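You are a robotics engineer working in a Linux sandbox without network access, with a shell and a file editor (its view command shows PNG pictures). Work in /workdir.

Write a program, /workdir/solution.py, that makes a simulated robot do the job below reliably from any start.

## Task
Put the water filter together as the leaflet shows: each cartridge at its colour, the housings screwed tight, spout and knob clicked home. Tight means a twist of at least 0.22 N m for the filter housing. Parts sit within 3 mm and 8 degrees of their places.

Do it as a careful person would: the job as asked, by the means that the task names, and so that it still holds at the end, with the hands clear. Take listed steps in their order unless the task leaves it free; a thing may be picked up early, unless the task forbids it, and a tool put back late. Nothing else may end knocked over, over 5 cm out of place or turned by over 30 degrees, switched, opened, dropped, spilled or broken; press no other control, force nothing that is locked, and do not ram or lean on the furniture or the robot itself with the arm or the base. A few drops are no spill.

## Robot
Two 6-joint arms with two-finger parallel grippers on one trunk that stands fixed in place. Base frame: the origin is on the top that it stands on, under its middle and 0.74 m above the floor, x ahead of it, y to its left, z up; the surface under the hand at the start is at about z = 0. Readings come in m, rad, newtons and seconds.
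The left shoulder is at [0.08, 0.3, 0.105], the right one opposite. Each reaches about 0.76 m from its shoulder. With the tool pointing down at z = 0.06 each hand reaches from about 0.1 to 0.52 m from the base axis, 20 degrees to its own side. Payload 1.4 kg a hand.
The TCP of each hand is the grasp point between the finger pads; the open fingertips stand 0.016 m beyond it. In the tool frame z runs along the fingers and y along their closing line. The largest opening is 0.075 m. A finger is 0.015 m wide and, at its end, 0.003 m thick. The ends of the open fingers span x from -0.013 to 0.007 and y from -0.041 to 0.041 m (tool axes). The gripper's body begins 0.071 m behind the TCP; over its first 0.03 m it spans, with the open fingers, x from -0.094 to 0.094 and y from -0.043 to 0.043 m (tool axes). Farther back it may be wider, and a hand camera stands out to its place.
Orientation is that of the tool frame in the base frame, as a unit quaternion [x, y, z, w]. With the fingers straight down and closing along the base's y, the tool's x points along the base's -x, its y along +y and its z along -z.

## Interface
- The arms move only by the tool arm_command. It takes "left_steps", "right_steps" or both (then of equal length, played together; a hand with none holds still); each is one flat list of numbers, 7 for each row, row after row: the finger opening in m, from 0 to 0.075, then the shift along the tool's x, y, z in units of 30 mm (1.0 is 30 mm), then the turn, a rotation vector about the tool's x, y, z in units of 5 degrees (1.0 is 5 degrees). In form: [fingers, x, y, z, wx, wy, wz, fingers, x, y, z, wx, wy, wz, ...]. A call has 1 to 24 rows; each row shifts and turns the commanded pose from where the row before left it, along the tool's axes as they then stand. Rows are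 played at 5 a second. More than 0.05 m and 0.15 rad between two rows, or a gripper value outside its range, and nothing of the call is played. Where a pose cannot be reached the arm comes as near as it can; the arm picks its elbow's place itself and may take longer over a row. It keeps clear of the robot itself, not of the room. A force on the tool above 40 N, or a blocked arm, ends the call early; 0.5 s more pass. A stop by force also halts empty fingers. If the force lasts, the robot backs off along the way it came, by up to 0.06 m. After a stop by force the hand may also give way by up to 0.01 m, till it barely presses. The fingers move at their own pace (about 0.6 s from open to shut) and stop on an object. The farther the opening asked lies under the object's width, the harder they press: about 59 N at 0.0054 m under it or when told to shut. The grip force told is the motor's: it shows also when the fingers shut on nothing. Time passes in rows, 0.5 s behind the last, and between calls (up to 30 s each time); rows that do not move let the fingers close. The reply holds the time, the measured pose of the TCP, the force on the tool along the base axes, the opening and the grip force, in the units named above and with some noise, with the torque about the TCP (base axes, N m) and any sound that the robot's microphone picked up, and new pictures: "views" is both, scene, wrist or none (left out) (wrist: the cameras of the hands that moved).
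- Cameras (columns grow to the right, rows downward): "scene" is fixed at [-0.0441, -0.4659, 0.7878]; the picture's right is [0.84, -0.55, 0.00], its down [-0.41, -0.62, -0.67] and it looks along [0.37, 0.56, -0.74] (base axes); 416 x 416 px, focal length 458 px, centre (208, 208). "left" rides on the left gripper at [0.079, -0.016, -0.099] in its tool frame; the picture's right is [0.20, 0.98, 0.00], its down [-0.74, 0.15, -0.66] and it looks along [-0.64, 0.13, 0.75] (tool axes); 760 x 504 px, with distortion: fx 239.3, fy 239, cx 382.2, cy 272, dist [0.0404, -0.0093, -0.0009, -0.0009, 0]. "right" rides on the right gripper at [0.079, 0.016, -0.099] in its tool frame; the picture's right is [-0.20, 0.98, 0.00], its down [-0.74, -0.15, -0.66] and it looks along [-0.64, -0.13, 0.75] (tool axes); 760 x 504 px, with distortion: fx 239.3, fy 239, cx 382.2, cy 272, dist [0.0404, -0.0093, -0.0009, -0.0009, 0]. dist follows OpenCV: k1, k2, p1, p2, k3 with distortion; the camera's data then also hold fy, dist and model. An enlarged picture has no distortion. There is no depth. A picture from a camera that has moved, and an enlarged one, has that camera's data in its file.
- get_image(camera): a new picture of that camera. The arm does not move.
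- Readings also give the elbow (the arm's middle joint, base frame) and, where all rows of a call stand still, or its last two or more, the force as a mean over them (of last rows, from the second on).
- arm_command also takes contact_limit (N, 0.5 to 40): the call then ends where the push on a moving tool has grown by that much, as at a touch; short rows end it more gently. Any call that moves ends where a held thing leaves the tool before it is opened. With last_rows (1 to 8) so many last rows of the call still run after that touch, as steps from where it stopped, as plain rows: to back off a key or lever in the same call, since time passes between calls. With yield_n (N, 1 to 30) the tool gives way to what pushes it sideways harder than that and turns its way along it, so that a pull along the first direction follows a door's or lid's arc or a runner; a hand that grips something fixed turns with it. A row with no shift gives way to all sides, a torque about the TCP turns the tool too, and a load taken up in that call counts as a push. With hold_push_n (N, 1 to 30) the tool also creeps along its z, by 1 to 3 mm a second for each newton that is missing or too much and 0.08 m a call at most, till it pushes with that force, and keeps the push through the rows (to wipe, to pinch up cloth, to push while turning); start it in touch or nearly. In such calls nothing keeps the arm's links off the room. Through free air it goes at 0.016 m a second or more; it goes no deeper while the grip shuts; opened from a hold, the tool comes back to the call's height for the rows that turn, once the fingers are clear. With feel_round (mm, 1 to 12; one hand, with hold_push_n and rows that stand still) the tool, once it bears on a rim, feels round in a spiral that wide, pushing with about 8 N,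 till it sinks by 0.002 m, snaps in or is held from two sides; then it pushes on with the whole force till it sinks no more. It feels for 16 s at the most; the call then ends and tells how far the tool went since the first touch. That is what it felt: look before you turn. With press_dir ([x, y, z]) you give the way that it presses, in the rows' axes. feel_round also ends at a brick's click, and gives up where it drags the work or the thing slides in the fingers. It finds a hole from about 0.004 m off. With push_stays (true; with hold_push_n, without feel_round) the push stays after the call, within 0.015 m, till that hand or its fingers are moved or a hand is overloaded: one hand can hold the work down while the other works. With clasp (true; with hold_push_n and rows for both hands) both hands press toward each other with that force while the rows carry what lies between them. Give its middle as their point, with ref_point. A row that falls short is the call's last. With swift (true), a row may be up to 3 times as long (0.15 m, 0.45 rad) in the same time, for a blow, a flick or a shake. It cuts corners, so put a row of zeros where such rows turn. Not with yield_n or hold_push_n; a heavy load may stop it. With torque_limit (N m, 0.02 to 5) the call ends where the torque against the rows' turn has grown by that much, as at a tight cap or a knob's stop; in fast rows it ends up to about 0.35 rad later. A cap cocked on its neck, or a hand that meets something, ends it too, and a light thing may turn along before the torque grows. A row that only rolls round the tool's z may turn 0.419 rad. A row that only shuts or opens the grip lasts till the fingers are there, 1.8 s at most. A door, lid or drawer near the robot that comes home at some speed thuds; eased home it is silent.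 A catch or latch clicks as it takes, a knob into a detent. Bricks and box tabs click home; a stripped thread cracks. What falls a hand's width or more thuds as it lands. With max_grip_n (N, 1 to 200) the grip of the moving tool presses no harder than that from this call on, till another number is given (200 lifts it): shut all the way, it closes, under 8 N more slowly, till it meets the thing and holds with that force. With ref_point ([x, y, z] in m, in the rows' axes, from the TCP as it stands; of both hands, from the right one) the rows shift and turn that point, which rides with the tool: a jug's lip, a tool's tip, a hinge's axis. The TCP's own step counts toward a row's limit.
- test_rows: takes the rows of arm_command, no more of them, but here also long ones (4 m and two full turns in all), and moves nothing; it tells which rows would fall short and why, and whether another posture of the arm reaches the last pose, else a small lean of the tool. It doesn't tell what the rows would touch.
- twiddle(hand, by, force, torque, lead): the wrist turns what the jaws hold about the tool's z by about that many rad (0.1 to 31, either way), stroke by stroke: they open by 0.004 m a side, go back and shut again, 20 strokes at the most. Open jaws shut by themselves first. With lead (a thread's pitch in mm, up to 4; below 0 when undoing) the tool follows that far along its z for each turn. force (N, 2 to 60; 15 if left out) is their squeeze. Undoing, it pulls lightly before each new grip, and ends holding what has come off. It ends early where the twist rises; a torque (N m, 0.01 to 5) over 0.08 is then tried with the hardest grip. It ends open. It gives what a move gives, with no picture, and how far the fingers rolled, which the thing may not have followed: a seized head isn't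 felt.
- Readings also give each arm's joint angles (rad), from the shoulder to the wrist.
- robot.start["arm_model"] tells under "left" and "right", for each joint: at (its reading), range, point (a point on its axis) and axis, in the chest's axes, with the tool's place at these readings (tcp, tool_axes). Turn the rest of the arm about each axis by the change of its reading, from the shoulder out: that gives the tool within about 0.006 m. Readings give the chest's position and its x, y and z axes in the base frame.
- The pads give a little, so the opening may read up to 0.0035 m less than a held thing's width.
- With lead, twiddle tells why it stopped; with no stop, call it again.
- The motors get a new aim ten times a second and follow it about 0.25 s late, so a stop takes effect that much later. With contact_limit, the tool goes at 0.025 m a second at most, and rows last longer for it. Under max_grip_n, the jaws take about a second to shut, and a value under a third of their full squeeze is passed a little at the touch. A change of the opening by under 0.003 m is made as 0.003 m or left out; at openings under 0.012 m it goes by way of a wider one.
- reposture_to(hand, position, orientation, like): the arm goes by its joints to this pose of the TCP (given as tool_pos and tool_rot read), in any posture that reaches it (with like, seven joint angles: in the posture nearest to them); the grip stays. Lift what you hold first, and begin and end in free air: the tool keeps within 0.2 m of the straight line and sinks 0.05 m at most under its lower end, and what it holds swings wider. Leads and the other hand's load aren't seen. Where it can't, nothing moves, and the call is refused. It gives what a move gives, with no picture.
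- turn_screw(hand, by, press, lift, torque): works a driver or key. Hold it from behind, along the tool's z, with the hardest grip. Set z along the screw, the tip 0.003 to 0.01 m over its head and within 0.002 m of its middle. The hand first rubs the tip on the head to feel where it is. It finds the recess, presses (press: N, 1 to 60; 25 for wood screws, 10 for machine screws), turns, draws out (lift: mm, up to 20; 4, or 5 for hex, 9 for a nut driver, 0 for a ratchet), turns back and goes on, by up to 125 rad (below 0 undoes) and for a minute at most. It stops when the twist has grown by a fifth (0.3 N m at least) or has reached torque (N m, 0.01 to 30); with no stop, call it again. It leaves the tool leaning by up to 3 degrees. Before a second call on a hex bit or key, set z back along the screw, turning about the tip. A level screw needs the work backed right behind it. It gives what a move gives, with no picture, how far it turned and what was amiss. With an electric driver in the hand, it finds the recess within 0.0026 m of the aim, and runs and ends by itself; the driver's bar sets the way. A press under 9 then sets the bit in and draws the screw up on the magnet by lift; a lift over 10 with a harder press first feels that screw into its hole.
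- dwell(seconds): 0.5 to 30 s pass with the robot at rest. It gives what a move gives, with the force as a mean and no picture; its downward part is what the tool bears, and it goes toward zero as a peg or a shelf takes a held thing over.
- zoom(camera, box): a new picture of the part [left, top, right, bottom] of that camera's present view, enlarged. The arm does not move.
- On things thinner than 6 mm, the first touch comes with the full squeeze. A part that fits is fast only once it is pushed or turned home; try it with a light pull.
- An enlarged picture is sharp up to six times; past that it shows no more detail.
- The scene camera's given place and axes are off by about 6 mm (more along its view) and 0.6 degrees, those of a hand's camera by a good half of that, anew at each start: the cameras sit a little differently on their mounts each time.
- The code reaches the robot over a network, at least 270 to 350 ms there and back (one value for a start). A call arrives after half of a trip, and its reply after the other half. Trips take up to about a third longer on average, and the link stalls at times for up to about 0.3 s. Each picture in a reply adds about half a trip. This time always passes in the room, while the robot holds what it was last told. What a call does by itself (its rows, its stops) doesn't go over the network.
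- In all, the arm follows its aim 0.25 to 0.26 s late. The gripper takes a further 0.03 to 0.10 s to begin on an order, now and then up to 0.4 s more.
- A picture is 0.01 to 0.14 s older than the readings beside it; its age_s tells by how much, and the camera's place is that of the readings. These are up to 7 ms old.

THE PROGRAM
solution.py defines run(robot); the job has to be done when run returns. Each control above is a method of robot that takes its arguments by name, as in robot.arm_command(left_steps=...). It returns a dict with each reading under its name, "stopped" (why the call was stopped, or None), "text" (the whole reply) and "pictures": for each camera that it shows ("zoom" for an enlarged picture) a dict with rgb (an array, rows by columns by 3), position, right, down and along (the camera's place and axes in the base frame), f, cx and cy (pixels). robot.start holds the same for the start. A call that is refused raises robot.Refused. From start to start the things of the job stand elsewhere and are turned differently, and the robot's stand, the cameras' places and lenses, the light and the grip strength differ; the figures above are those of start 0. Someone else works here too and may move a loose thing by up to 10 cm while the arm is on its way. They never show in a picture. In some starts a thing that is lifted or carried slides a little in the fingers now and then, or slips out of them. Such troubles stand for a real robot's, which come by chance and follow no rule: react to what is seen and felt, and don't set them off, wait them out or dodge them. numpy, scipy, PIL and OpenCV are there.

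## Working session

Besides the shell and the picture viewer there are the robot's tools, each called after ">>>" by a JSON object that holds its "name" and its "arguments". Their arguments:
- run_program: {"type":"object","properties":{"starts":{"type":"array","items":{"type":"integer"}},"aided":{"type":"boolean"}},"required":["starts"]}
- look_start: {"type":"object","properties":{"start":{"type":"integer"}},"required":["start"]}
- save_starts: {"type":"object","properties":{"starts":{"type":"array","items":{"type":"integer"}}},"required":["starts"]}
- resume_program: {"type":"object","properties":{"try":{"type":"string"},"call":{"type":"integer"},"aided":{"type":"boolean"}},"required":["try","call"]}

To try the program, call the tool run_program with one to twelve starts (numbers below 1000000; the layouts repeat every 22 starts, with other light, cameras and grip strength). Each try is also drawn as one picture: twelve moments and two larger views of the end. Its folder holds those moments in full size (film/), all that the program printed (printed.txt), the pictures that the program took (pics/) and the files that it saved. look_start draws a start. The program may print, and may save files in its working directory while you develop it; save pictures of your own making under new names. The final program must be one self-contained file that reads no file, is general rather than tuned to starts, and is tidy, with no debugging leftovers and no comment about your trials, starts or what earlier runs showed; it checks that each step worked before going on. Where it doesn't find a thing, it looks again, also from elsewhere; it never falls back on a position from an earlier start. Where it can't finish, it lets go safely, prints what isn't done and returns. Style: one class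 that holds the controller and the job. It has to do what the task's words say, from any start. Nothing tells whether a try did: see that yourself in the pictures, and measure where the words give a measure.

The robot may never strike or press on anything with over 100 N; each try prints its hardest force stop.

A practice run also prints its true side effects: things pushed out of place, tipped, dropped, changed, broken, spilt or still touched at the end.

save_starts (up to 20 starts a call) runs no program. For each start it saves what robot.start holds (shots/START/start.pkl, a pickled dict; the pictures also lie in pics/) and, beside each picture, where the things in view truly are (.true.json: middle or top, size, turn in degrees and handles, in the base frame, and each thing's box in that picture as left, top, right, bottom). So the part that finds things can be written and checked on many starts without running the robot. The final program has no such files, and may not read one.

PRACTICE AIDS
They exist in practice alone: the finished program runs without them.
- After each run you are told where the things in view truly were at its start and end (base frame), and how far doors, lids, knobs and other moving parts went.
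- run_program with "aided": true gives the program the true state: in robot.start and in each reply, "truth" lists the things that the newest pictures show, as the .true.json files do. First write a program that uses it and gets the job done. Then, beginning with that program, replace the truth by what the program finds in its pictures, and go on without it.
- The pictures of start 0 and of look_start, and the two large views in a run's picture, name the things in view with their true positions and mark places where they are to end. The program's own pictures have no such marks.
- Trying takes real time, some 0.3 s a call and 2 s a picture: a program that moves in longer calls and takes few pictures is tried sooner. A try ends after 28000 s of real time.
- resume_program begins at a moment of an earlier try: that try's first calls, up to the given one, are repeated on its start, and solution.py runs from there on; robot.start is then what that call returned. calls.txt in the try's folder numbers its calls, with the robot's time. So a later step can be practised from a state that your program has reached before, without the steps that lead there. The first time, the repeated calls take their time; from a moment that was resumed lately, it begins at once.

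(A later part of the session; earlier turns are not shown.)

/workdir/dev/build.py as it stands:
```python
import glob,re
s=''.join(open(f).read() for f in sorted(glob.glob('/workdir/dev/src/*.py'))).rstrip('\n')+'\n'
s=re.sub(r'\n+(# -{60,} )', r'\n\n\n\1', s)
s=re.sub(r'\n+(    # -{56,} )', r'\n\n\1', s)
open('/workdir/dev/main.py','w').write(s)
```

```bash
cd /workdir/dev; sed -n 1455,1720p main.py
```

```text
        views = []
        while part.vote < 0.9 and len(views) < 3:
            middle, axis = middle_of(part.kind, part.pose), part.pose[:3, 2]
            views.append(self.look_at(middle, views, lambda directions: -4 * abs(abs(directions @ axis) - 0.78)))
            self.confirm(part, views[-1])
            self.tell_ends(part, views[-1:])

    def check_places(self, view):
        """Counts as lost the tall parts that the view fails to show at their places. Tells whether all are there."""
        about = grid(*[(0, -0.007, 0.007)] * 3)
        missing = []
        for part in self.parts:
            if part.kind in (CARTRIDGE, HOUSING) and part.pose is not None and not part.fast and not self.covered(part):
                likes = self.likes(part, [view])
                score, telling = match(part.kind, shifted(part.pose, about), [view], likes, self.hiding(part))
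                missing += [part] * bool(np.all((telling > 0.4) & (score < -0.4 * telling)))
        for part in missing:
            self.lose(part)
        return not missing

    def confirm(self, part, view):
        """Measures a resting part anew."""
        if not self.check_places(view):
            raise RuntimeError('something has been moved')
        if part.kind is SPOUT and part.pose[2, 2] > 0.9:
            fit = self.measure(part, [view], frame(part.pose[:3, 3]), [0.001, 0.001, 0.002, 0.03, 0.03, 0.02], 16)
        else:
            turning = 0.1 if abs(part.pose[2, 2]) < 0.7 else 0.001
            lean = 0.05 if at_rest(part.kind, part.pose) is None else 0.015
            spread = [0.005, 0.005, 0.0025, lean, lean, turning]
            fit = self.measure(part, [view], frame(middle_of(part.kind, part.pose)), spread)
        self.believe(part, fit)

    def believe(self, part, fit):
        if not fit.sound:
            self.lose(part)
            raise RuntimeError(f'the {part.kind.name} is not where it was')
        part.pose = fit.pose

    # ------------------------------------------------------------ planning a carry

    def handling(self, arm, part, pose, grips):
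        """How well the arm can take or leave the part at this pose with each grip: from 0 to 1."""
        kind, tools = part.kind, pose @ grips
        poses = np.stack([shifted(tools, share * lift_off(kind, pose) * Z) for share in (0, 0.35, 1)]
                         + [backed(tools, by) for by in (0.018, BACK_OFF)], -3)
        return self.merit(arm, part, poses, kind.width + 0.016)

    def merit(self, arm, part, poses, opening):
        """How well the tool gets through each row of poses, by room to move, clearance and ease of the wrist.

        Postures like those in which the present step has had a setback count less.
        """
        needs_must = arm.held is part or part.awkward > 0
        q, room = readings_for(arm, poses)
        room = np.minimum(room, 1.7 + needs_must - abs(q[..., 0])).min(-1)
        merit, able = np.zeros(room.shape), room > (0.02 if needs_must else 0.05)
        if able.any():
            solids = self.obstacles(arm, part, self.rest(self.other(arm)))
            gap = self.clearance(arm, q[able], solids, hand_balls(arm.side, opening)).min(-1)
            gap += 0.0035 * (part.kind is SEAL)             # so thin that the fingertips may touch what it lies on
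            strain = np.mean(q[able][..., 4] ** 2 + 0.3 * q[able][..., 5] ** 2, -1)
            fair = (0.4 + 0.6 * np.minimum(room[able] / 0.2, 1)) * (0.5 + 0.5 * np.minimum(gap / 0.01, 1))
            for failed in arm.failed_at:
                fair *= np.clip(effort(q[able], failed).min(-1) / 0.6, 0.15, 1)
            makeshift = np.interp(gap, (-0.005, 0.0012), (0, 0.005)) * needs_must
            merit[able] = np.where(gap > 0.0012, 1, makeshift) * fair / (1 + 0.15 * strain)
        return merit

    def free_spots(self, reach, count):
        """Level spots with this much room round them: some that both arms reach well, some for each arm."""
        spots = grid(np.arange(-0.24, 0.22, 0.012), np.arange(-0.45, 0.45, 0.012), [0])
        floors = floor_under(spots[:, None] + (reach + 0.006) * spokes(8))
        spots[:, 2] = floors[:, 0]
        room = distance(spots + 0.012 * Z, [BASE, LEAFLET] + FITTINGS + self.robot_feet() + self.part_solids()) - reach
        usable = (np.ptp(floors, axis=1) == 0) & (room > 0.02)
        spots, room = spots[usable], np.minimum(room[usable], 0.06)
        awkward = [abs(norm(spots - arm.foot[:3, 3]) - 0.3) for arm in self.arms]
        chosen = []
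        for cost in [np.max(awkward, 0)] * (2 * count) + awkward * count:
            crowded = sum(norm(spots - spot) < 0.05 for spot in chosen)
            chosen += [spots[np.argmin(crowded + 0.4 * cost - room + 0.03 * norm(spots))]] if len(spots) else []
        return chosen

    def places(self, part, seat, grips, thoroughness):
        """Where the part can be left: its seat, then spots to stand it on, then to lay it on.

        Each has its merits for both arms and all grips, and the value of the best way on to the seat.
        The spout cannot stand; it may go into its socket pointing aside.
        """
        kind, poses = part.kind, [seat]
        if thoroughness > 0 and kind is SPOUT:
            poses += [seat @ frame(ORIGIN, turn(Z, side * angle)) for angle in (0.5, 1, 1.5) for side in (1, -1)]
        elif thoroughness > 0:
            poses += [frame(spot) for spot in self.free_spots(kind.radius, 2)]
        if thoroughness > 1 and kind is not SPOUT and kind is not SEAL:
            poses += [posed(kind, spot + kind.radius * Z, turn(Z, k * math.pi / 2) @ turn(Y, math.pi / 2))
                      for spot in self.free_spots(kind.length / 2, 1) for k in range(4)]
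        final = np.array([near(pose, seat, 1e-6) for pose in poses])
        merits = np.array([[self.handling(arm, part, pose, grips).max(-1) for arm in self.arms] for pose in poses])
        merits[final] *= seating_quality(kind, grips[:, 0])
        carries = np.max(merits[:, None] * merits[None], (2, 3))
        values = final * np.exp(-norm(np.array(poses)[:, :3, 0] - seat[:3, 0]))
        for _ in range(3):
            values = np.where(final, values, 0.7 * np.max(carries * values, 1))
        return [Record(pose=pose, final=f, merits=m, value=v) for pose, f, m, v in zip(poses, final, merits, values)]

    def plan(self, part, seat):
        """The arm and the grip to take the part with, and the places to choose from then. None if there is no way.

        As a last resort it is taken though no way on is known, to be laid down where there may be one.
        """
        kind, grips, resting = part.kind, grips_on(part), at_rest(part.kind, part.pose)
        part.pose = part.pose if resting is None else resting
        axis = part.pose[:3, 2]
        if kind is not SPOUT and abs(axis[2]) < 0.95:
            level = unit(np.cross(Z, axis))
            part.pose = frame(part.pose[:3, 3], np.c_[np.cross(level, axis), level, axis])
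        ends = [part.pose] + [flipped(kind, part.pose)] * (kind is CARTRIDGE or kind is SEAL)
        takes = np.array([[self.handling(arm, part, pose, grips) for arm in self.arms] for pose in ends])
        lever = norm(np.cross(grips[:, 0, :3, 3] - kind.length / 2 * Z, part.pose[2, :3]))
        takes *= 1 - 3 * lever[:, None] * (kind is not SEAL)
        for thoroughness, enough in enumerate((0.3, 0.04, 0.004 * (part.awkward < 2)) if takes.any() else ()):
            places = self.places(part, seat, grips, thoroughness)
            onward = np.max([place.merits * (place.value + 1e-6) for place in places], 0) + 1e-9
            values = takes * onward[..., None]
            if values.max() > enough:
                end, arm, grip, way = np.unravel_index(values.argmax(), values.shape)
                part.pose = ends[end]
                return self.arms[arm], grips[grip, way], places
        return None

    def choose_place(self, arm, places):
        """The best of these places for the part as it is held now, turned as suits the arm; or None."""
        kind, best, most = arm.held.kind, None, 0
        turns = frame(ORIGIN, turn(Z, WAYS[:1] if kind is SPOUT else WAYS))
        for place in places:
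            values = self.handling(arm, arm.held, place.pose, turns @ inverse(arm.in_hand)) * (place.value + 1e-6)
            values *= seating_quality(kind, inverse(arm.in_hand)) if place.final else 1
            if values.max() > most:
                best, most = Record(pose=place.pose @ turns[values.argmax()], final=place.final), values.max()
        return best

    # ------------------------------------------------------------ handling

    def slip_round(self, arm, part, tool, back):
        """Advances the open fingers to this pose from so far behind it."""
        arm.way_out = backed(tool, back)
        self.settle(arm, arm.way_out, 0.004)
        self.straight(arm, backed(tool, 0.022))
        self.straight(arm, tool, 0.005, touching=True)
        off = (inverse(tool) @ tool_pose(arm))[:3, 3]
        if off[2] < -0.006 or norm(off) > 0.009:
            raise RuntimeError(f'the fingers met something on their way to the {part.kind.name}')

    def grasp(self, arm, part, grip):
        """Grips the part after a close look at it. Tells whether it still lay as planned."""
        kind, planned = part.kind, part.pose @ grip
        self.park(self.other(arm))
        arm.opening = kind.width + 0.016
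        self.travel(arm, readings_for(arm, backed(planned))[0])
        self.confirm(part, self.look(arm))
        if norm(step_between(planned, part.pose @ grip) * ([1] * 3 + [0.06] * 3)) > 0.008:
            return False
        self.slip_round(arm, part, part.pose @ grip, BACK_OFF)
        self.settle(arm, part.pose @ grip)
        if abs(self.grip(arm, 0, kind.squeeze, 6) - kind.width) > 0.003:
            raise RuntimeError(f'the fingers missed the {kind.name}')
        tool = tool_pose(arm)
        arm.held, arm.in_hand = part, inverse(tool) @ part.pose
        arm.in_hand[1, 3] -= (arm.in_hand @ grip)[1, 3]
        arm.way_out = shifted(tool, lift_off(kind, part.pose) * Z)
        return True

    def inspect(self, arm, needed=True):
        """Measures how the part sits between the fingers: as before, slid down, or slid and turned in any way."""
        view, part, fits = self.look(arm), arm.held, []
        part.pose, across = view.tool @ arm.in_hand, view.tool[:3, 1]
        up = unit(Z - across * across[2])
        pivot = frame(view.tool[:3, 3], np.c_[np.cross(across, up), across, up])
        for aside, down, turned, tries, rarity in ((0.001, 0.001, 0.03, 0, 0), (0.001, 0.007, 0.04, 8, 8),
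                                                   (0.006, 0.006, 0.18, 16, 14), (0.012, 0.012, 0.4, 60, 24)):
            if rarity < 20 or max(fit.share for fit in fits) < 0.6:
                aside, down = np.maximum((aside, down), 0.004 * (part.kind is KNOB))    # too small to range well
                rolled = turned * (part.kind is SEAL and rarity > 20)
                spread = [aside, 0.0007, down, 0.02 + rolled, turned, 0.02 + turned * (part.kind is SPOUT)]
                fits.append(self.measure(part, [view], pivot, spread, tries))
                fits[-1].support -= rarity
        best = max(fits, key=lambda fit: fit.support)
        if best.share > 0.53:
            arm.in_hand = inverse(view.tool) @ best.pose
        elif needed:
            raise RuntimeError(f'cannot make out how the {part.kind.name} sits in the fingers')
        self.follow_hand(arm)

    def withdraw(self, arm):
        way_out, arm.way_out = arm.way_out, None
        if way_out is not None:
            self.straight(arm, way_out, 0.006)

    def let_go(self, arm):
        part, arm.held = arm.held, None
        self.grip(arm, arm.width + (0.009 if part.kind is SEAL else 0.016))
        arm.slack = np.array([-FRICTION, FRICTION])
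        arm.way_out = backed(tool_pose(arm))
        self.withdraw(arm)

    def lower(self, arm, pose, height):
        """Brings the held part to this height over the pose."""
        goal = shifted(pose, height * Z) @ inverse(arm.in_hand)
        self.straight(arm, goal, 0.006, touching=True)
        if arm.held.pose[2, 3] > pose[2, 3] + height + 0.007:
            raise RuntimeError(f'the {arm.held.kind.name} met something on its way down')
        self.settle(arm, goal, point=arm.in_hand[:3, 3])

    def press(self, arm, pose, force):
        """Pushes the held part straight down onto the pose, by aiming each joint past it as its softness asks."""
        tool = shifted(pose, (arm.held.pose[2, 3] - pose[2, 3] - 0.001) * Z) @ inverse(arm.in_hand)
        frames = true_links(arm)[:6]
        axes = (frames[:, :3, :3] @ JOINT_AXES[:, :, None])[..., 0]
        wind = dot(np.cross(axes, middle_of(arm.held.kind, pose) - frames[:, :3, 3]), -force * Z) / STIFFNESS
        return self.aim_at(arm, readings_for(arm, tool)[0] + wind + FRICTION * np.tanh(wind / FRICTION))

    def aim_at(self, arm, aim):
        rows = np.linspace(arm.aim, aim, int(effort(aim, arm.aim) / 0.025) + 2)
        return self.send(arm, np.vstack([rows[1:], aim]))

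    def touch_down(self, arm, pose):
        """Lets the held part down till it bears lightly. Gives its height over the pose."""
        self.straight(arm, shifted(pose, 0.002 * Z) @ inverse(arm.in_hand), 0.004, touching=True)
        self.press(arm, pose, 2.5)
        return arm.held.pose[2, 3] - pose[2, 3]

    def set_down(self, arm, pose):
        self.lower(arm, pose, 0.008)
        self.touch_down(arm, pose)
        self.aim_at(arm, arm.q)
        part = arm.held
        self.let_go(arm)
        part.pose = pose

    def put_aside(self, arm):
        """Lays the held part on a free spot, however it sits in the fingers, to be found and taken anew."""
        part, balls = arm.held, self.carried_balls(arm)
        tools = frame(ORIGIN, turn(Z, WAYS) @ tool_axes(0, np.radians([-30, 0, 30, 60]))[:, None]).reshape(-1, 4, 4)
        middles = middle_of(part.kind, tools @ arm.in_hand)
        falls = middles[:, 2] - np.min(apply(tools, balls[:, :3])[..., 2] - balls[:, 3], -1) + 0.002
        spots = np.reshape(self.free_spots(min(part.kind.length / 2 + part.kind.radius, 0.06), 1), (-1, 1, 3))
        tools = shifted(tools, spots + falls[:, None] * Z - middles)
        poses = np.stack([tools, shifted(tools, 0.04 * Z), backed(tools)], -3)
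        merits = self.merit(arm, part, poses, arm.width + 0.016) / falls ** 2 * self.random.uniform(0.6, 1, len(falls))
        if not merits.any():
            raise RuntimeError(f'no room to lay the {part.kind.name} down')
        low, high, _ = poses.reshape(-1, 3, 4, 4)[merits.argmax()]
        self.travel(arm, readings_for(arm, high)[0])
        self.straight(arm, low, 0.004, touching=True)
        self.let_go(arm)
        self.lose(part)

    def find_seat(self, arm, seat):
        """Feels round for the seat till the held part sinks onto it.

        The knob needs a push for that. It is too small to be ranged well by eye, so where it bears on the
        stem's top, the height at which it does so tells how far along the line of sight it truly is.
        """
        part, height = arm.held, None
```

```bash
cd /workdir/dev; sed -n 1235,1456p main.py
```

```text
        fit = self.fit_camera(view, doubt / 4, (5, 4, 3, 2, 2))
        if not fit.sound:
            return False
        level = told @ inverse(view.pose)
        self.station = frame(level[:3, 3] * [1, 1, 0], turn(Z, math.atan2(level[1, 0], level[0, 0])))
        self.scene_pose = view.pose
        for arm in self.arms:
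            arm.foot = inverse(self.station) @ arm.told_foot
        return True

    def vantages(self, arm, target, nearest, farthest):
        """Free readings from which the hand's camera sees the target at such a distance, and the camera's poses."""
        q = self.random.uniform((-1.45, -1.0, -1.1, -0.2, -0.9, -1.5), (1.45, 0.9, 0.9, 1.42, 0.9, 1.5), (30000, 6))
        cameras = true_foot(arm) @ links(q)[:, 6] @ arm.mount
        seen = apply(inverse(cameras), target[None])[:, 0]
        x, y = (seen[:, :2] / np.maximum(seen[:, 2:], 1e-6)).T
        q = q[(abs(x) < 0.6) & (y > -0.8) & (y < -0.3) & (norm(seen) > nearest) & (norm(seen) < farthest)
              & (cameras[:, 2, 3] < 0.42)][:900]
        q = q[readings_for(arm, tool_pose(arm, q))[1] > 0.1]
        solids = self.obstacles(arm, arm.held, self.rest(self.other(arm))) + [CLUTTER] * bool(self.lost())
        q = q[self.clearance(arm, q, solids, self.carried_balls(arm)) > 0.025][:250]
        return q, tool_pose(arm, q) @ arm.mount

    def calibrate_arm(self, arm):
        """Looks at the base from postures that tell the most about the arm. Gives the views."""
        arm.sightings, arm.errors, arm.doubt = [], ERROR_MEAN, np.diag(ERROR_SPREAD ** 2)
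        marks = grid((-0.05, 0.05), np.linspace(-0.165, 0.165, 5), [BASE_TOP])
        q, cameras = self.vantages(arm, BASE.pose[:3, 3] + 0.03 * arm.side * Y, 0.22, 0.48)
        local = apply(inverse(cameras), marks)
        x, y = (local[..., i] / np.maximum(local[..., 2], 1e-3) for i in (0, 1))
        worth = np.mean(((abs(x) < 1.3) & (y > -1.0) & (y < -0.2)) * np.minimum(1, 0.3 / norm(local)), 1)
        views, left = [], list(range(len(q)))
        while left and len(arm.sightings) < 7 and len(views) < 14:
            gains = []
            for i in left:
                by_error = camera_model(arm, q[i], np.sign(q[i] - arm.q))[1] / np.repeat((0.001, 0.003), 3)[:, None]
                news = np.linalg.slogdet(np.eye(6) + by_error @ arm.doubt @ by_error.T)[1]
                gains.append((news if arm.sightings else 0) + 8 * worth[i] - 0.5 * effort(arm.q, q[i]))
            self.travel(arm, q[left.pop(int(np.argmax(gains)))])
            views.append(self.look(arm))
            if len(views) == 1:
                arm.mount = fit_mount(arm, views).pose
                calibrate(arm)
        mount = fit_mount(arm, views)
        if len(arm.sightings) < 5 or mount.share < 0.7:
            raise RuntimeError(f'the {arm.name} camera could not be calibrated')
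        arm.mount = mount.pose
        calibrate(arm)
        views = [view for view in views if view.fit.sound]
        for view, seen in zip(views, arm.sightings):
            view.pose = seen.pose
        return views

    def open_up(self):
        """Finds the base and raises the arms. If they hid the base, it is sought again."""
        found = self.find_station()
        for arm in self.arms:
            self.play(arm, between(arm.q, arm.q + [0, -0.3, 0, -0.1, 0, 0], 0.7))
            self.play(arm, between(arm.q, self.rest(arm) * [found, 1, 1, 1, 1, 1]))
        if not (found or self.find_station()):
            raise RuntimeError('the filter base is not in sight')

    def prepare(self):
        """Calibrates both arms, reads the labels and finds the parts."""
        views = []
        for arm in self.arms:
            self.park(self.other(arm))
            views += self.calibrate_arm(arm)
        self.park(self.arms[1])
        self.steps = leaflet_steps(read_labels(views))
        self.locate_lost(views + [self.look_scene()])

    # ------------------------------------------------------------ finding the parts

    def lost(self):
        return [part for part in self.parts if part.pose is None]

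    def covered(self, part):
        return distance(middle_of(part.kind, part.pose), self.part_solids(part)) < -0.01

    def likes(self, part, views, screens=()):
        """Where the views show the part's colour, but for where other things explain that or screens may hide it."""
        explained = [solid for other in self.parts if part.colour in (other.colour, 'chrome') and other is not part
                     and other.pose is not None for solid in placed(other.pose, other.kind.solids)]
        explained += {'black': RAILS, 'chrome': RAILS + [BASE, LEAFLET]}.get(part.colour, [])
        return [likeness(view, part.colour, explained, list(screens)) for view in views]

    def hiding(self, part):
        """What may hide this part. A housing's clear wall and a seal's hole hide nothing worth the name."""
        return [BASE] + FITTINGS[:6:2] * (part.kind is SEAL) \
            + [solid for other in self.parts if other.pose is not None and other is not part and other.kind is not SEAL
               and not (part.kind is HOUSING and norm(other.pose[:2, 3] - part.pose[:2, 3]) < 0.01)
               for solid in placed(other.pose, other.kind.solids)]

    def edges_seen(self, part, pose, views):
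        """The part's edges in each view. From as near as a held part is seen, shading outweighs its colour."""
        solids, held = self.hiding(part), any(arm.held is part for arm in self.arms)
        edges = [moved(pose, part_edges(part, apply(inverse(pose), view.pose[None, :3, 3])[0])) for view in views]
        for rows in edges if held else ():
            rows[:, 9:] = ANY
        return [(view, rows[in_sight(view, rows[:, :3], solids)]) for view, rows in zip(views, edges)]

    def measure(self, part, views, pivot, spread, tries=0):
        """Fits the part to the views; its pose may be off by about the spread along and about the pivot's axes."""
        kind, axes, spread = part.kind, pivot[:3, :3], np.array(spread)
        root = np.block([[axes, np.cross(axes.T, part.pose[:3, 3] - pivot[:3, 3]).T], [0 * axes, axes]]) * spread
        starts = [part.pose, *nudged(part.pose, self.random.normal(size=(tries, 6)) @ root.T)]
        by_colour = kind is not SPOUT or middle_of(kind, part.pose)[2] < 0.03      # chrome stands out only on the board
        if by_colour:
            likes = self.likes(part, views)
            starts.append(best_near(kind, part.pose, pivot, spread, views, likes, self.random))
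        fits = [fit_pose(start, part.pose, root @ root.T, lambda pose, _: self.edges_seen(part, pose, views),
                         (8, 5, 3, 2, 2)[tries == 0:]) for start in starts]
        fit = max(fits, key=lambda fit: fit.support)
        fit.score, fit.telling = len(views) * (2 * fit.share - 0.6), len(views) * 0.6
        if by_colour:
            fit.score, fit.telling = np.ravel(match(kind, fit.pose[None], views, likes, self.hiding(part)))
        fit.sound = fit.good >= 10 and fit.share > 0.35 and fit.score >= (1.25 - 2 * fit.share) * fit.telling
        return fit

    def best_heading(self, part, place, views):
        """The spout standing at this place, turned so that it explains the most edges."""
        def explained(pose):
            traces = [trace(view, edges, 2) for view, edges in self.edges_seen(part, pose, views) if len(edges)]
            return sum(np.sum(found & (abs(off) < 1.5)) for off, _, found in traces)

        return max(frame(place, turn(Z, WAYS) @ turn(Y, 0.06)), key=explained)

    def guesses(self, part, views):
        """The most likely poses of a lost part: standing and lying, beside the base and on it, and on a seat."""
        kind, others = part.kind, self.part_solids(part)
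        spots = table_spots(0.003 if kind in (SEAL, SPOUT) else kind.radius / 4)
        high, groups = spots[:, 2] > RAIL_TOP + 0.01, []
        for area, screens in ((spots[~high], others + [BASE]), (spots[high], others)):
            likes = self.likes(part, views, screens)
            for poses in likely_poses(kind, area, views, likes):
                free = distance(middle_of(kind, poses), others + [BASE]) > 0.4 * min(kind.radius, kind.length)
                groups.append((poses[free], likes))
        seats = np.array([step.seat if kind is HOUSING else step.home for step in self.steps if step.kind is kind])
        groups += [(seats, likes)] * (kind is not SPOUT) + [(np.vstack(seats[:, None] @ ASKEW), likes)] * (kind is SEAL)
        best = [poses[np.argmax(match(kind, poses, views, likes)[0])] for poses, likes in groups if len(poses)]
        return best + [self.best_heading(part, place, views) for place in (HOLDER, SOCKET) if kind is SPOUT]

    def locate_lost(self, views):
        """Seeks the lost parts in these views."""
        for part in self.lost():
            kind, fits = part.kind, []
            spread = [min(kind.radius / 5, 0.003 + kind.length / 40)] * 3 + [0.12] * 3
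            for part.pose in self.guesses(part, views):
                outline, solids = apply(part.pose, kind.skin[:, :3]), self.hiding(part)
                seeing = [view for view in views if in_sight(view, outline, solids).any()] or views[-1:]
                fit = self.measure(part, seeing, frame(middle_of(kind, part.pose)), spread)
                resting = at_rest(kind, fit.pose)
                fit.worth = fit.score * (0.5 + fit.share) * (1 if resting is None else 1.2)
                fit.pose = fit.pose if resting is None else resting
                fits.append(fit)
            best = max(fits, key=lambda fit: fit.worth)
            part.last_place = middle_of(kind, best.pose) if best.sound and best.score > 0.4 else part.last_place
            part.pose = best.pose if best.sound and best.score > 1.1 else None
            part.vote = float(kind is KNOB and best.pose[2, 2] > 0.9)
            if part.pose is not None:
                self.tell_ends(part, views)

    def tell_ends(self, part, views):
        """Turns the part's frame so that its open end is the lower one, as far as the views tell."""
        if part.kind is HOUSING or part.kind is KNOB:
            part.vote += sum(end_vote(part, view, self.hiding(part)) for view in views)
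            if part.vote < 0:
                part.pose, part.vote = flipped(part.kind, part.pose), -part.vote
        else:
            part.vote = math.inf

    def lose(self, part):
        part.last_place, part.pose = middle_of(part.kind, part.pose) * [1, 1, 0] + 0.03 * Z, None
        for step in self.steps:
            step.part = None if step.part is part else step.part

    def look_at(self, target, earlier, liking=lambda directions: 0):
        """A clear view of the target from a free hand, from another direction than the earlier views."""
        solids = [s for s in self.part_solids() + self.robot_feet() + [BASE] if distance(target, [s]) > 0.005]
        known, choices = [unit(view.pose[:3, 3] - target) for view in earlier], []
        for arm in self.arms:
            other, (q, cameras) = self.other(arm), self.vantages(arm, target, 0.18, 0.4)
            directions = unit(cameras[:, :3, 3] - target)
            news = np.min([norm(directions - direction) for direction in known] + [np.full(len(q), 0.7)], 0)
            trouble = 0.15 * (effort(q, arm.q) + effort(other.q, self.rest(other))) + 9 * (arm.held is not None)
            blocked = hidden(target, cameras[:, :3, 3], solids)
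            merits = news + liking(directions) + 0.5 * directions[:, 2] - blocked - trouble
            choices += [(merit, arm, goal) for merit, goal in zip(merits, q)]
        if not choices:
            return self.look_scene()
        _, arm, goal = max(choices, key=lambda choice: choice[0])
        self.park(self.other(arm))
        self.travel(arm, goal)
        return self.look(arm)

    def search(self, wanted):
        """Looks for lost parts where they were last or seem to be and, for the wanted kind, ever farther from there."""
        views, targets = [self.look_scene()], [ORIGIN]
        self.check_places(views[0])
        solids = [BASE] + self.part_solids()
        spots = table_spots(0.04) + 0.012 * Z
        spots = spots[distance(spots, self.robot_feet() + solids) > 0.01]
        last = next((part.last_place for part in self.lost() if part.kind is wanted and part.last_place is not None),
                    ORIGIN)
        seen = np.zeros(len(spots))
        while self.lost() and len(views) < 24:
            hints = [part.last_place for part in self.lost()
                     if part.last_place is not None and np.sum(norm(targets - part.last_place) < 0.06) < 3]
            if not hints and (seen.min() >= 2 or all(part.kind is not wanted for part in self.lost())):
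                break
            targets.append(hints[0] if hints else spots[np.argmin(seen + 4 * norm(spots - last) + 9 * (seen >= 2))])
            views.append(self.look_at(targets[-1], views))
            seen += in_sight(views[-1], spots, solids) * (norm(spots - views[-1].pose[:3, 3]) < 0.55)
            seen += norm(spots - targets[-1]) < 0.07
            self.locate_lost(views)
        for part in self.lost():
            part.last_place = None

    def make_sure_of_ends(self, part):
        views = []
        while part.vote < 0.9 and len(views) < 3:
```

```bash
cd /workdir/dev; cat mk.py; ls; sed -n 1,200p harness.py 2>/dev/null
```

```text
"""mk.py [try call]: solution.py = main + harness"""
import sys,os
exec(open('/workdir/dev/build.py').read())
d=open('/workdir/dev/dbg.txt').read();m=open('/workdir/dev/main.py').read()
open('/workdir/dev/traced.py','w').write(m+d)
if len(sys.argv)>2: d=d.replace('RESUME = None',f'RESUME = ({sys.argv[1]!r}, {sys.argv[2]})')
d=d.replace('DROPS = {}','DROPS = dict('+os.environ.get('DROPS','')+')')
open('/workdir/solution.py','w').write(m+d)
__pycache__
a.py
a1.txt
a2.py
a2.txt
a3.py
a4.py
a4_0.txt
a4_1.txt
build.py
c0.py
c1.py
c2.py
c3.py
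c4.py
c5.py
c6.py
c7.py
c8.py
c9.py
cam.py
coll.py
coll1.txt
coll2.txt
d0.py
d1.py
d2.py
d3.py
dbg.txt
dv.py
e.py
ed.py
edges.py
ex.py
f0.py
f1.py
fits
found.pkl
g0.py
g1.py
g2.py
g3.py
h1.py
h2.py
h3.py
h4.py
h5.py
h6.py
h7.py
i1.py
i2.py
i3.py
i4.py
jl.py
k0.py
kin.py
m1.py
m2.py
m_a.txt
m_b.txt
main.py
main_053.py
mk.py
mock.py
mont.py
old.py
pl.sh
pm.py
raw.py
rp.py
s0.py
s1.py
sb.sh
seals.pkl
src
src_036
src_043
src_049
src_052
src_old
sv.py
t1.py
t1.txt
t2.py
t2.txt
t3.py
t3a.txt
t3b.txt
t4.py
t5.py
t6.py
tool.py
traced.py
v0.py
v1.py
v2.py
w1.py
w10.py
w11.py
w2.py
w3.py
w4.py
w5.py
w6.py
w7.py
w8.py
w9.py
x1.txt
xp.py
xp2.txt
xp3.txt
y1.py
y2.py
y3.py
y4.py
y5.py
y6.py
y7.py
y8.py
y9.py
z1.py
z2.py
z3.py
z4.py
z5.py
z6.py
z7.py
z8.py
z9.py
```

```bash
cd /workdir/dev; for d in 055_start214 055_start220 055_start204 055_start208; do echo "== $d"; grep -E "Setback|TRUTH filter spout|take |TEST|LOST" ../runs/$d/trace.txt | cut -c1-170 | head -32; done
```

```text
== 055_start214
#42 124s take chrome spout [ 150.3 -159.2   12.3] ax [  5. -67. 998.] left  tilt 20 at [ 0.3  0.  87.2]
#53 179s   TEST DROP (0.8150791938324259, 0.02)
#54 196s   LOST chrome spout [  19.5 -137.5  103.7] ax [  -0.   -3. 1000.]
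Setback: the spout slipped out of the fingers.
#56 198s   TRUTH filter spout [ -70. -222.   47.] 119 -72.0
Setback: no spout can be found.
Setback: no spout can be found.
Setback: no spout can be found.
Setback: no spout can be found.
#348 3170s take chrome spout [ -95.6 -217.3   24.3] ax [789. 608. -91.] left AWKWARDAWKWARD tilt 105 at [ 5.4  9.4 58.1]
#350 3206s   LOST chrome spout [ -95.6 -217.3   24.3] ax [789. 608. -91.]
Setback: the spout is not where it was.
Setback: no spout can be found.
Setback: no spout can be found.
== 055_start220
#43 121s take chrome spout [ 149.7 -157.9   12.7] ax [ 13. -89. 996.] right  tilt 40 at [  0.5  -0.  112.2]
#53 175s   TEST DROP (0.7532307344350611, 0.0196)
#54 184s   LOST chrome spout [  19.  -138.2  102.8] ax [  -0.   -3. 1000.]
Setback: the spout slipped out of the fingers.
#56 185s   TRUTH filter spout [  24. -227.   38.] 109 -33.0
Setback: no spout can be found.
Setback: no spout can be found.
#201 1576s take chrome spout [ 18.5 227.1  27.7] ax [ 104.  980. -171.] left AWKWARDAWKWARD tilt 60 at [-0.  -9.  76.4]
#206 1613s   LOST chrome spout [ 18.5 227.1  27.7] ax [ 104.  980. -171.]
Setback: the spout is not where it was.
Setback: no spout can be found.
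Setback: no spout can be found.
Setback: no spout can be found.
Setback: no spout can be found.
== 055_start204
#43 134s take chrome spout [ 150.9 -159.2   11.9] ax [ -8. -71. 998.] right  tilt 40 at [  0.5  -0.  112.2]
#56 194s   TEST DROP (0.556441487702471, 0.019700000000000002)
#57 202s   LOST chrome spout [  20.4 -136.9  103.5] ax [  -4.   -5. 1000.]
Setback: the spout slipped out of the fingers.
#59 204s   TRUTH filter spout [  42. -201.   21.] 67 -77.0
Setback: no spout can be found.
Setback: no spout can be found.
Setback: no spout can be found.
Setback: no spout can be found.
Setback: no spout can be found.
#404 3635s take chrome spout [  89.5 -130.4   19.4] ax [-621. -784.    9.] right AWKWARDAWKWARD tilt -60 at [-2.6 -9.7 89.6]
#408 3676s   LOST chrome spout [  89.5 -130.4   19.4] ax [-621. -784.    9.]
Setback: the spout is not where it was.
Setback: no spout can be found.
== 055_start208
#43 126s take chrome spout [ 149.9 -159.2   12.8] ax [ -2. -67. 998.] right  tilt 40 at [  0.5  -0.  112.2]
#58 187s   TEST DROP (0.22176280469225232, 0.019799999999999998)
#59 197s   LOST chrome spout [  21.9 -136.9  103. ] ax [  -6.   -1. 1000.]
Setback: the spout slipped out of the fingers.
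#61 198s   TRUTH filter spout [  48. -168.   28.] 72 -86.0
Setback: no spout can be found.
#126 845s take chrome spout [ 107.3 -115.6   46.4] ax [-852. -519.   67.] left AWKWARDAWKWARD tilt -60 at [ -2.6   9.7 114.6]
#132 879s   LOST chrome spout [ 107.3 -115.6   46.4] ax [-852. -519.   67.]
Setback: the spout is not where it was.
Setback: no spout can be found.
Setback: no spout can be found.
Setback: no spout can be found.
Setback: no spout can be found.
Setback: no spout can be found.
```

```bash
cd /workdir/dev; grep -n "first" dbg.txt; grep -n "^def \|^class \|^    def " main.py | sed -n 1,200p | awk -F'[ (]' '{printf "%s ", $0; if (NR%3==0) print ""}' | cut -c1-230 | head -70
```

```text
121:        s.steps = s.steps[DROPS.get('first', 0):]
22:def norm(v): 26:def unit(v): 30:def dot(a, b): 
34:def turn(axis, angle=1.0): 42:def frame(place=ORIGIN, axes=np.eye(3)): 48:def inverse(pose): 
53:def apply(pose, points): 57:def shifted(pose, by): 61:def nudged(pose, step): 
66:def step_between(a, b): 70:def subdivided(poses, count): 76:def aligned(a, b): 
82:def grid(*ranges): 86:def box(middle, half, axes=np.eye(3)): 90:def rod(a, b, radius): 
96:def placed(pose, solids): 100:def distance(points, solids, most=0.1): 117:def hidden(eye, points, solids, margin=0.002): 
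174:def links(q): 183:def joint_angles(tool): 202:def new_arm(name): 
214:def error_terms(q, way): 223:def angle_errors(arm, q, way, local=True): 228:def true_foot(arm): 
232:def true_links(arm, q=None, way=None, local=True): 238:def tool_pose(arm, q=None): 242:def readings_for(arm, tool, way=None): 
251:def camera_model(arm, q, way, local=False): 256:    def turning(axes, about): 266:def model_scatter(by_joint): 
270:def calibrate(arm): 294:def finger_points(opening): 301:def hand_balls(side, opening): 
311:def link_balls(frames): 315:def arm_solids(arm, q=None): 325:def tool_axes(heading, tilt): 
338:def new_view(picture): 347:def project(view, points): 360:def sample(image, pixels, how=cv2.INTER_LINEAR): 
368:def mask_hand(view, opening): 376:def in_sight(view, points, solids=()): 381:def edge_rows(points, tangents, outward, colour, keep=True): 
387:def line(a, b, count, outward, colour, keep=True): 392:def spokes(count): 397:def circle(middle, radius, count, colour, keep=True): 
402:def grazing(a, b, radius, eye, side): 411:def slab_outline(slab, rounding, corner, eye, spacing, colour): 425:def moved(pose, edges): 
430:def trace(view, edges, reach): 456:def fit_pose(pose, prior, doubt, evidence, reaches, sign=1): 487:def best_move(view, edges, moves, width): 
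501:def fit_mount(arm, views): 515:    def evidence(pose, _): 544:def post(foot, top, radius): 
564:def probes(inside, outside): 574:def solid_probes(radius, length, rows): 575:    def outline(r, beyond): 
583:def round_kind(name, radius, length, **details): 625:def leaflet_steps(label_colours): 627:    def step(kind, colour, place, height, sink=0.0, heading=0.0): 
638:def rim_edges(eye, radius, height, way, rounding, colour, side=1): 648:def band_edges(eye, radius, ends, colour, roundings=(None, None), count=10): 663:def part_edges(part, eye): 
692:def station_edges(eye, rough=False): 707:def colour_map(view): 724:def read_labels(views): 
732:def silhouette(view, solids): 744:def likeness(view, colour, explained, screens): 753:def probe_points(kind, poses, eye): 
762:def match(kind, poses, views, likes, solids=None): 777:def floor_under(points): 785:def posed(kind, middles, axes): 
789:def middle_of(kind, pose): 793:def table_spots(step): 800:def likely_poses(kind, spots, views, likes): 
813:def best_near(kind, pose, pivot, spread, views, likes, random): 815:    def poses(steps): 826:def flipped(kind, pose): 
830:def at_rest(kind, pose): 841:def end_vote(part, view, solids): 864:def backed(tool, by=BACK_OFF): 
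868:def grips_on(part): 889:def seating_quality(kind, grips): 897:def lift_off(kind, pose): 
902:def near(pose, seat, off, lean=0.12): 909:def tool_steps(q): 916:def between(a, b, speed=1.0): 
924:def effort(a, b): 928:class FilterAssembly: 931:    def __init__(self, robot): 
949:    def note(self, reply): 959:    def follow_hand(arm): 964:    def forget_aim(arm): 
967:    def send(self, arm, aims, **options): 985:    def check_hold(self, arm): 992:    def play(self, arm, path, touching=False): 
1020:    def straight(self, arm, goal, step=0.008, touching=False): 1033:    def settle(self, arm, goal, within=0.0009, point=ORIGIN): 1040:    def grip(self, arm, opening, force=200, rows=2): 
1047:    def robot_feet(self, grown=0.0): 1054:    def part_solids(self, apart=None): 1058:    def obstacles(self, arm, apart, other_at): 
1064:    def other(self, arm): 1068:    def clearance(arm, q, solids, balls): 1077:    def carried_balls(arm): 
1084:    def route(self, arm, goal, room, climb): 1140:    def travel(self, arm, goal): 1152:    def rest(self, arm): 
1158:    def park(self, arm): 1164:    def fit_camera(self, view, doubt, reaches): 1190:    def hand_view(self, arm): 
1201:    def look(self, arm): 1216:    def look_scene(self): 1223:    def find_station(self): 
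1245:    def vantages(self, arm, target, nearest, farthest): 1258:    def calibrate_arm(self, arm): 1288:    def open_up(self): 
1297:    def prepare(self): 1309:    def lost(self): 1312:    def covered(self, part): 
1315:    def likes(self, part, views, screens=()): 1322:    def hiding(self, part): 1329:    def edges_seen(self, part, pose, views): 
1337:    def measure(self, part, views, pivot, spread, tries=0): 1355:    def best_heading(self, part, place, views): 1363:    def guesses(self, part, views): 
1378:    def locate_lost(self, views): 1398:    def tell_ends(self, part, views): 1407:    def lose(self, part): 
1412:    def look_at(self, target, earlier, liking=lambda directions: 0): 1431:    def search(self, wanted): 1454:    def make_sure_of_ends(self, part): 
1462:    def check_places(self, view): 1475:    def confirm(self, part, view): 1488:    def believe(self, part, fit): 
1496:    def handling(self, arm, part, pose, grips): 1503:    def merit(self, arm, part, poses, opening): 1524:    def free_spots(self, reach, count): 
1539:    def places(self, part, seat, grips, thoroughness): 1562:    def plan(self, part, seat): 1587:    def choose_place(self, arm, places): 
1600:    def slip_round(self, arm, part, tool, back): 1610:    def grasp(self, arm, part, grip): 1629:    def inspect(self, arm, needed=True): 
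1650:    def withdraw(self, arm): 1655:    def let_go(self, arm): 1662:    def lower(self, arm, pose, height): 
1670:    def press(self, arm, pose, force): 1678:    def aim_at(self, arm, aim): 1682:    def touch_down(self, arm, pose): 
1688:    def set_down(self, arm, pose): 1696:    def put_aside(self, arm): 1714:    def find_seat(self, arm, seat): 
1737:    def click_home(self, arm, seat): 1746:    def insert(self, arm, seat): 1766:    def measure_spout(self, part, home): 
1779:    def point_spout(self, part, home): 1800:    def bring_over(self, arm, pose): 1814:    def deliver(self, arm, places): 
1824:    def check_seat(self, part, expected, *views): 1840:    def tamp(self, part, home): 1868:    def check_seal(self, part, home, views): 
1882:    def best_stroke(self, part, seat): 1899:    def sweep(self, arm, tools, touching): 1908:    def grip_housing(self, arm, tool, squeeze): 
1913:    def stroke(self, arm, tools, squeeze, rise): 1921:    def tighten(self, arm, tools, idle): 1933:    def screw_down(self, arm, part, tools): 
1942:    def unscrew(self, arm, part, tools): 1950:    def turn_housing(self, part, step, work): 1971:    def advance(self, step): 
2001:    def finish_step(self, step, part): 2016:    def recover(self, step): 2034:    def next_step(self): 
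2037:    def attempt(self, action, *arguments): 2049:    def leave(self, arm): 2058:    def run(self): 
2072:def run(robot): 
```

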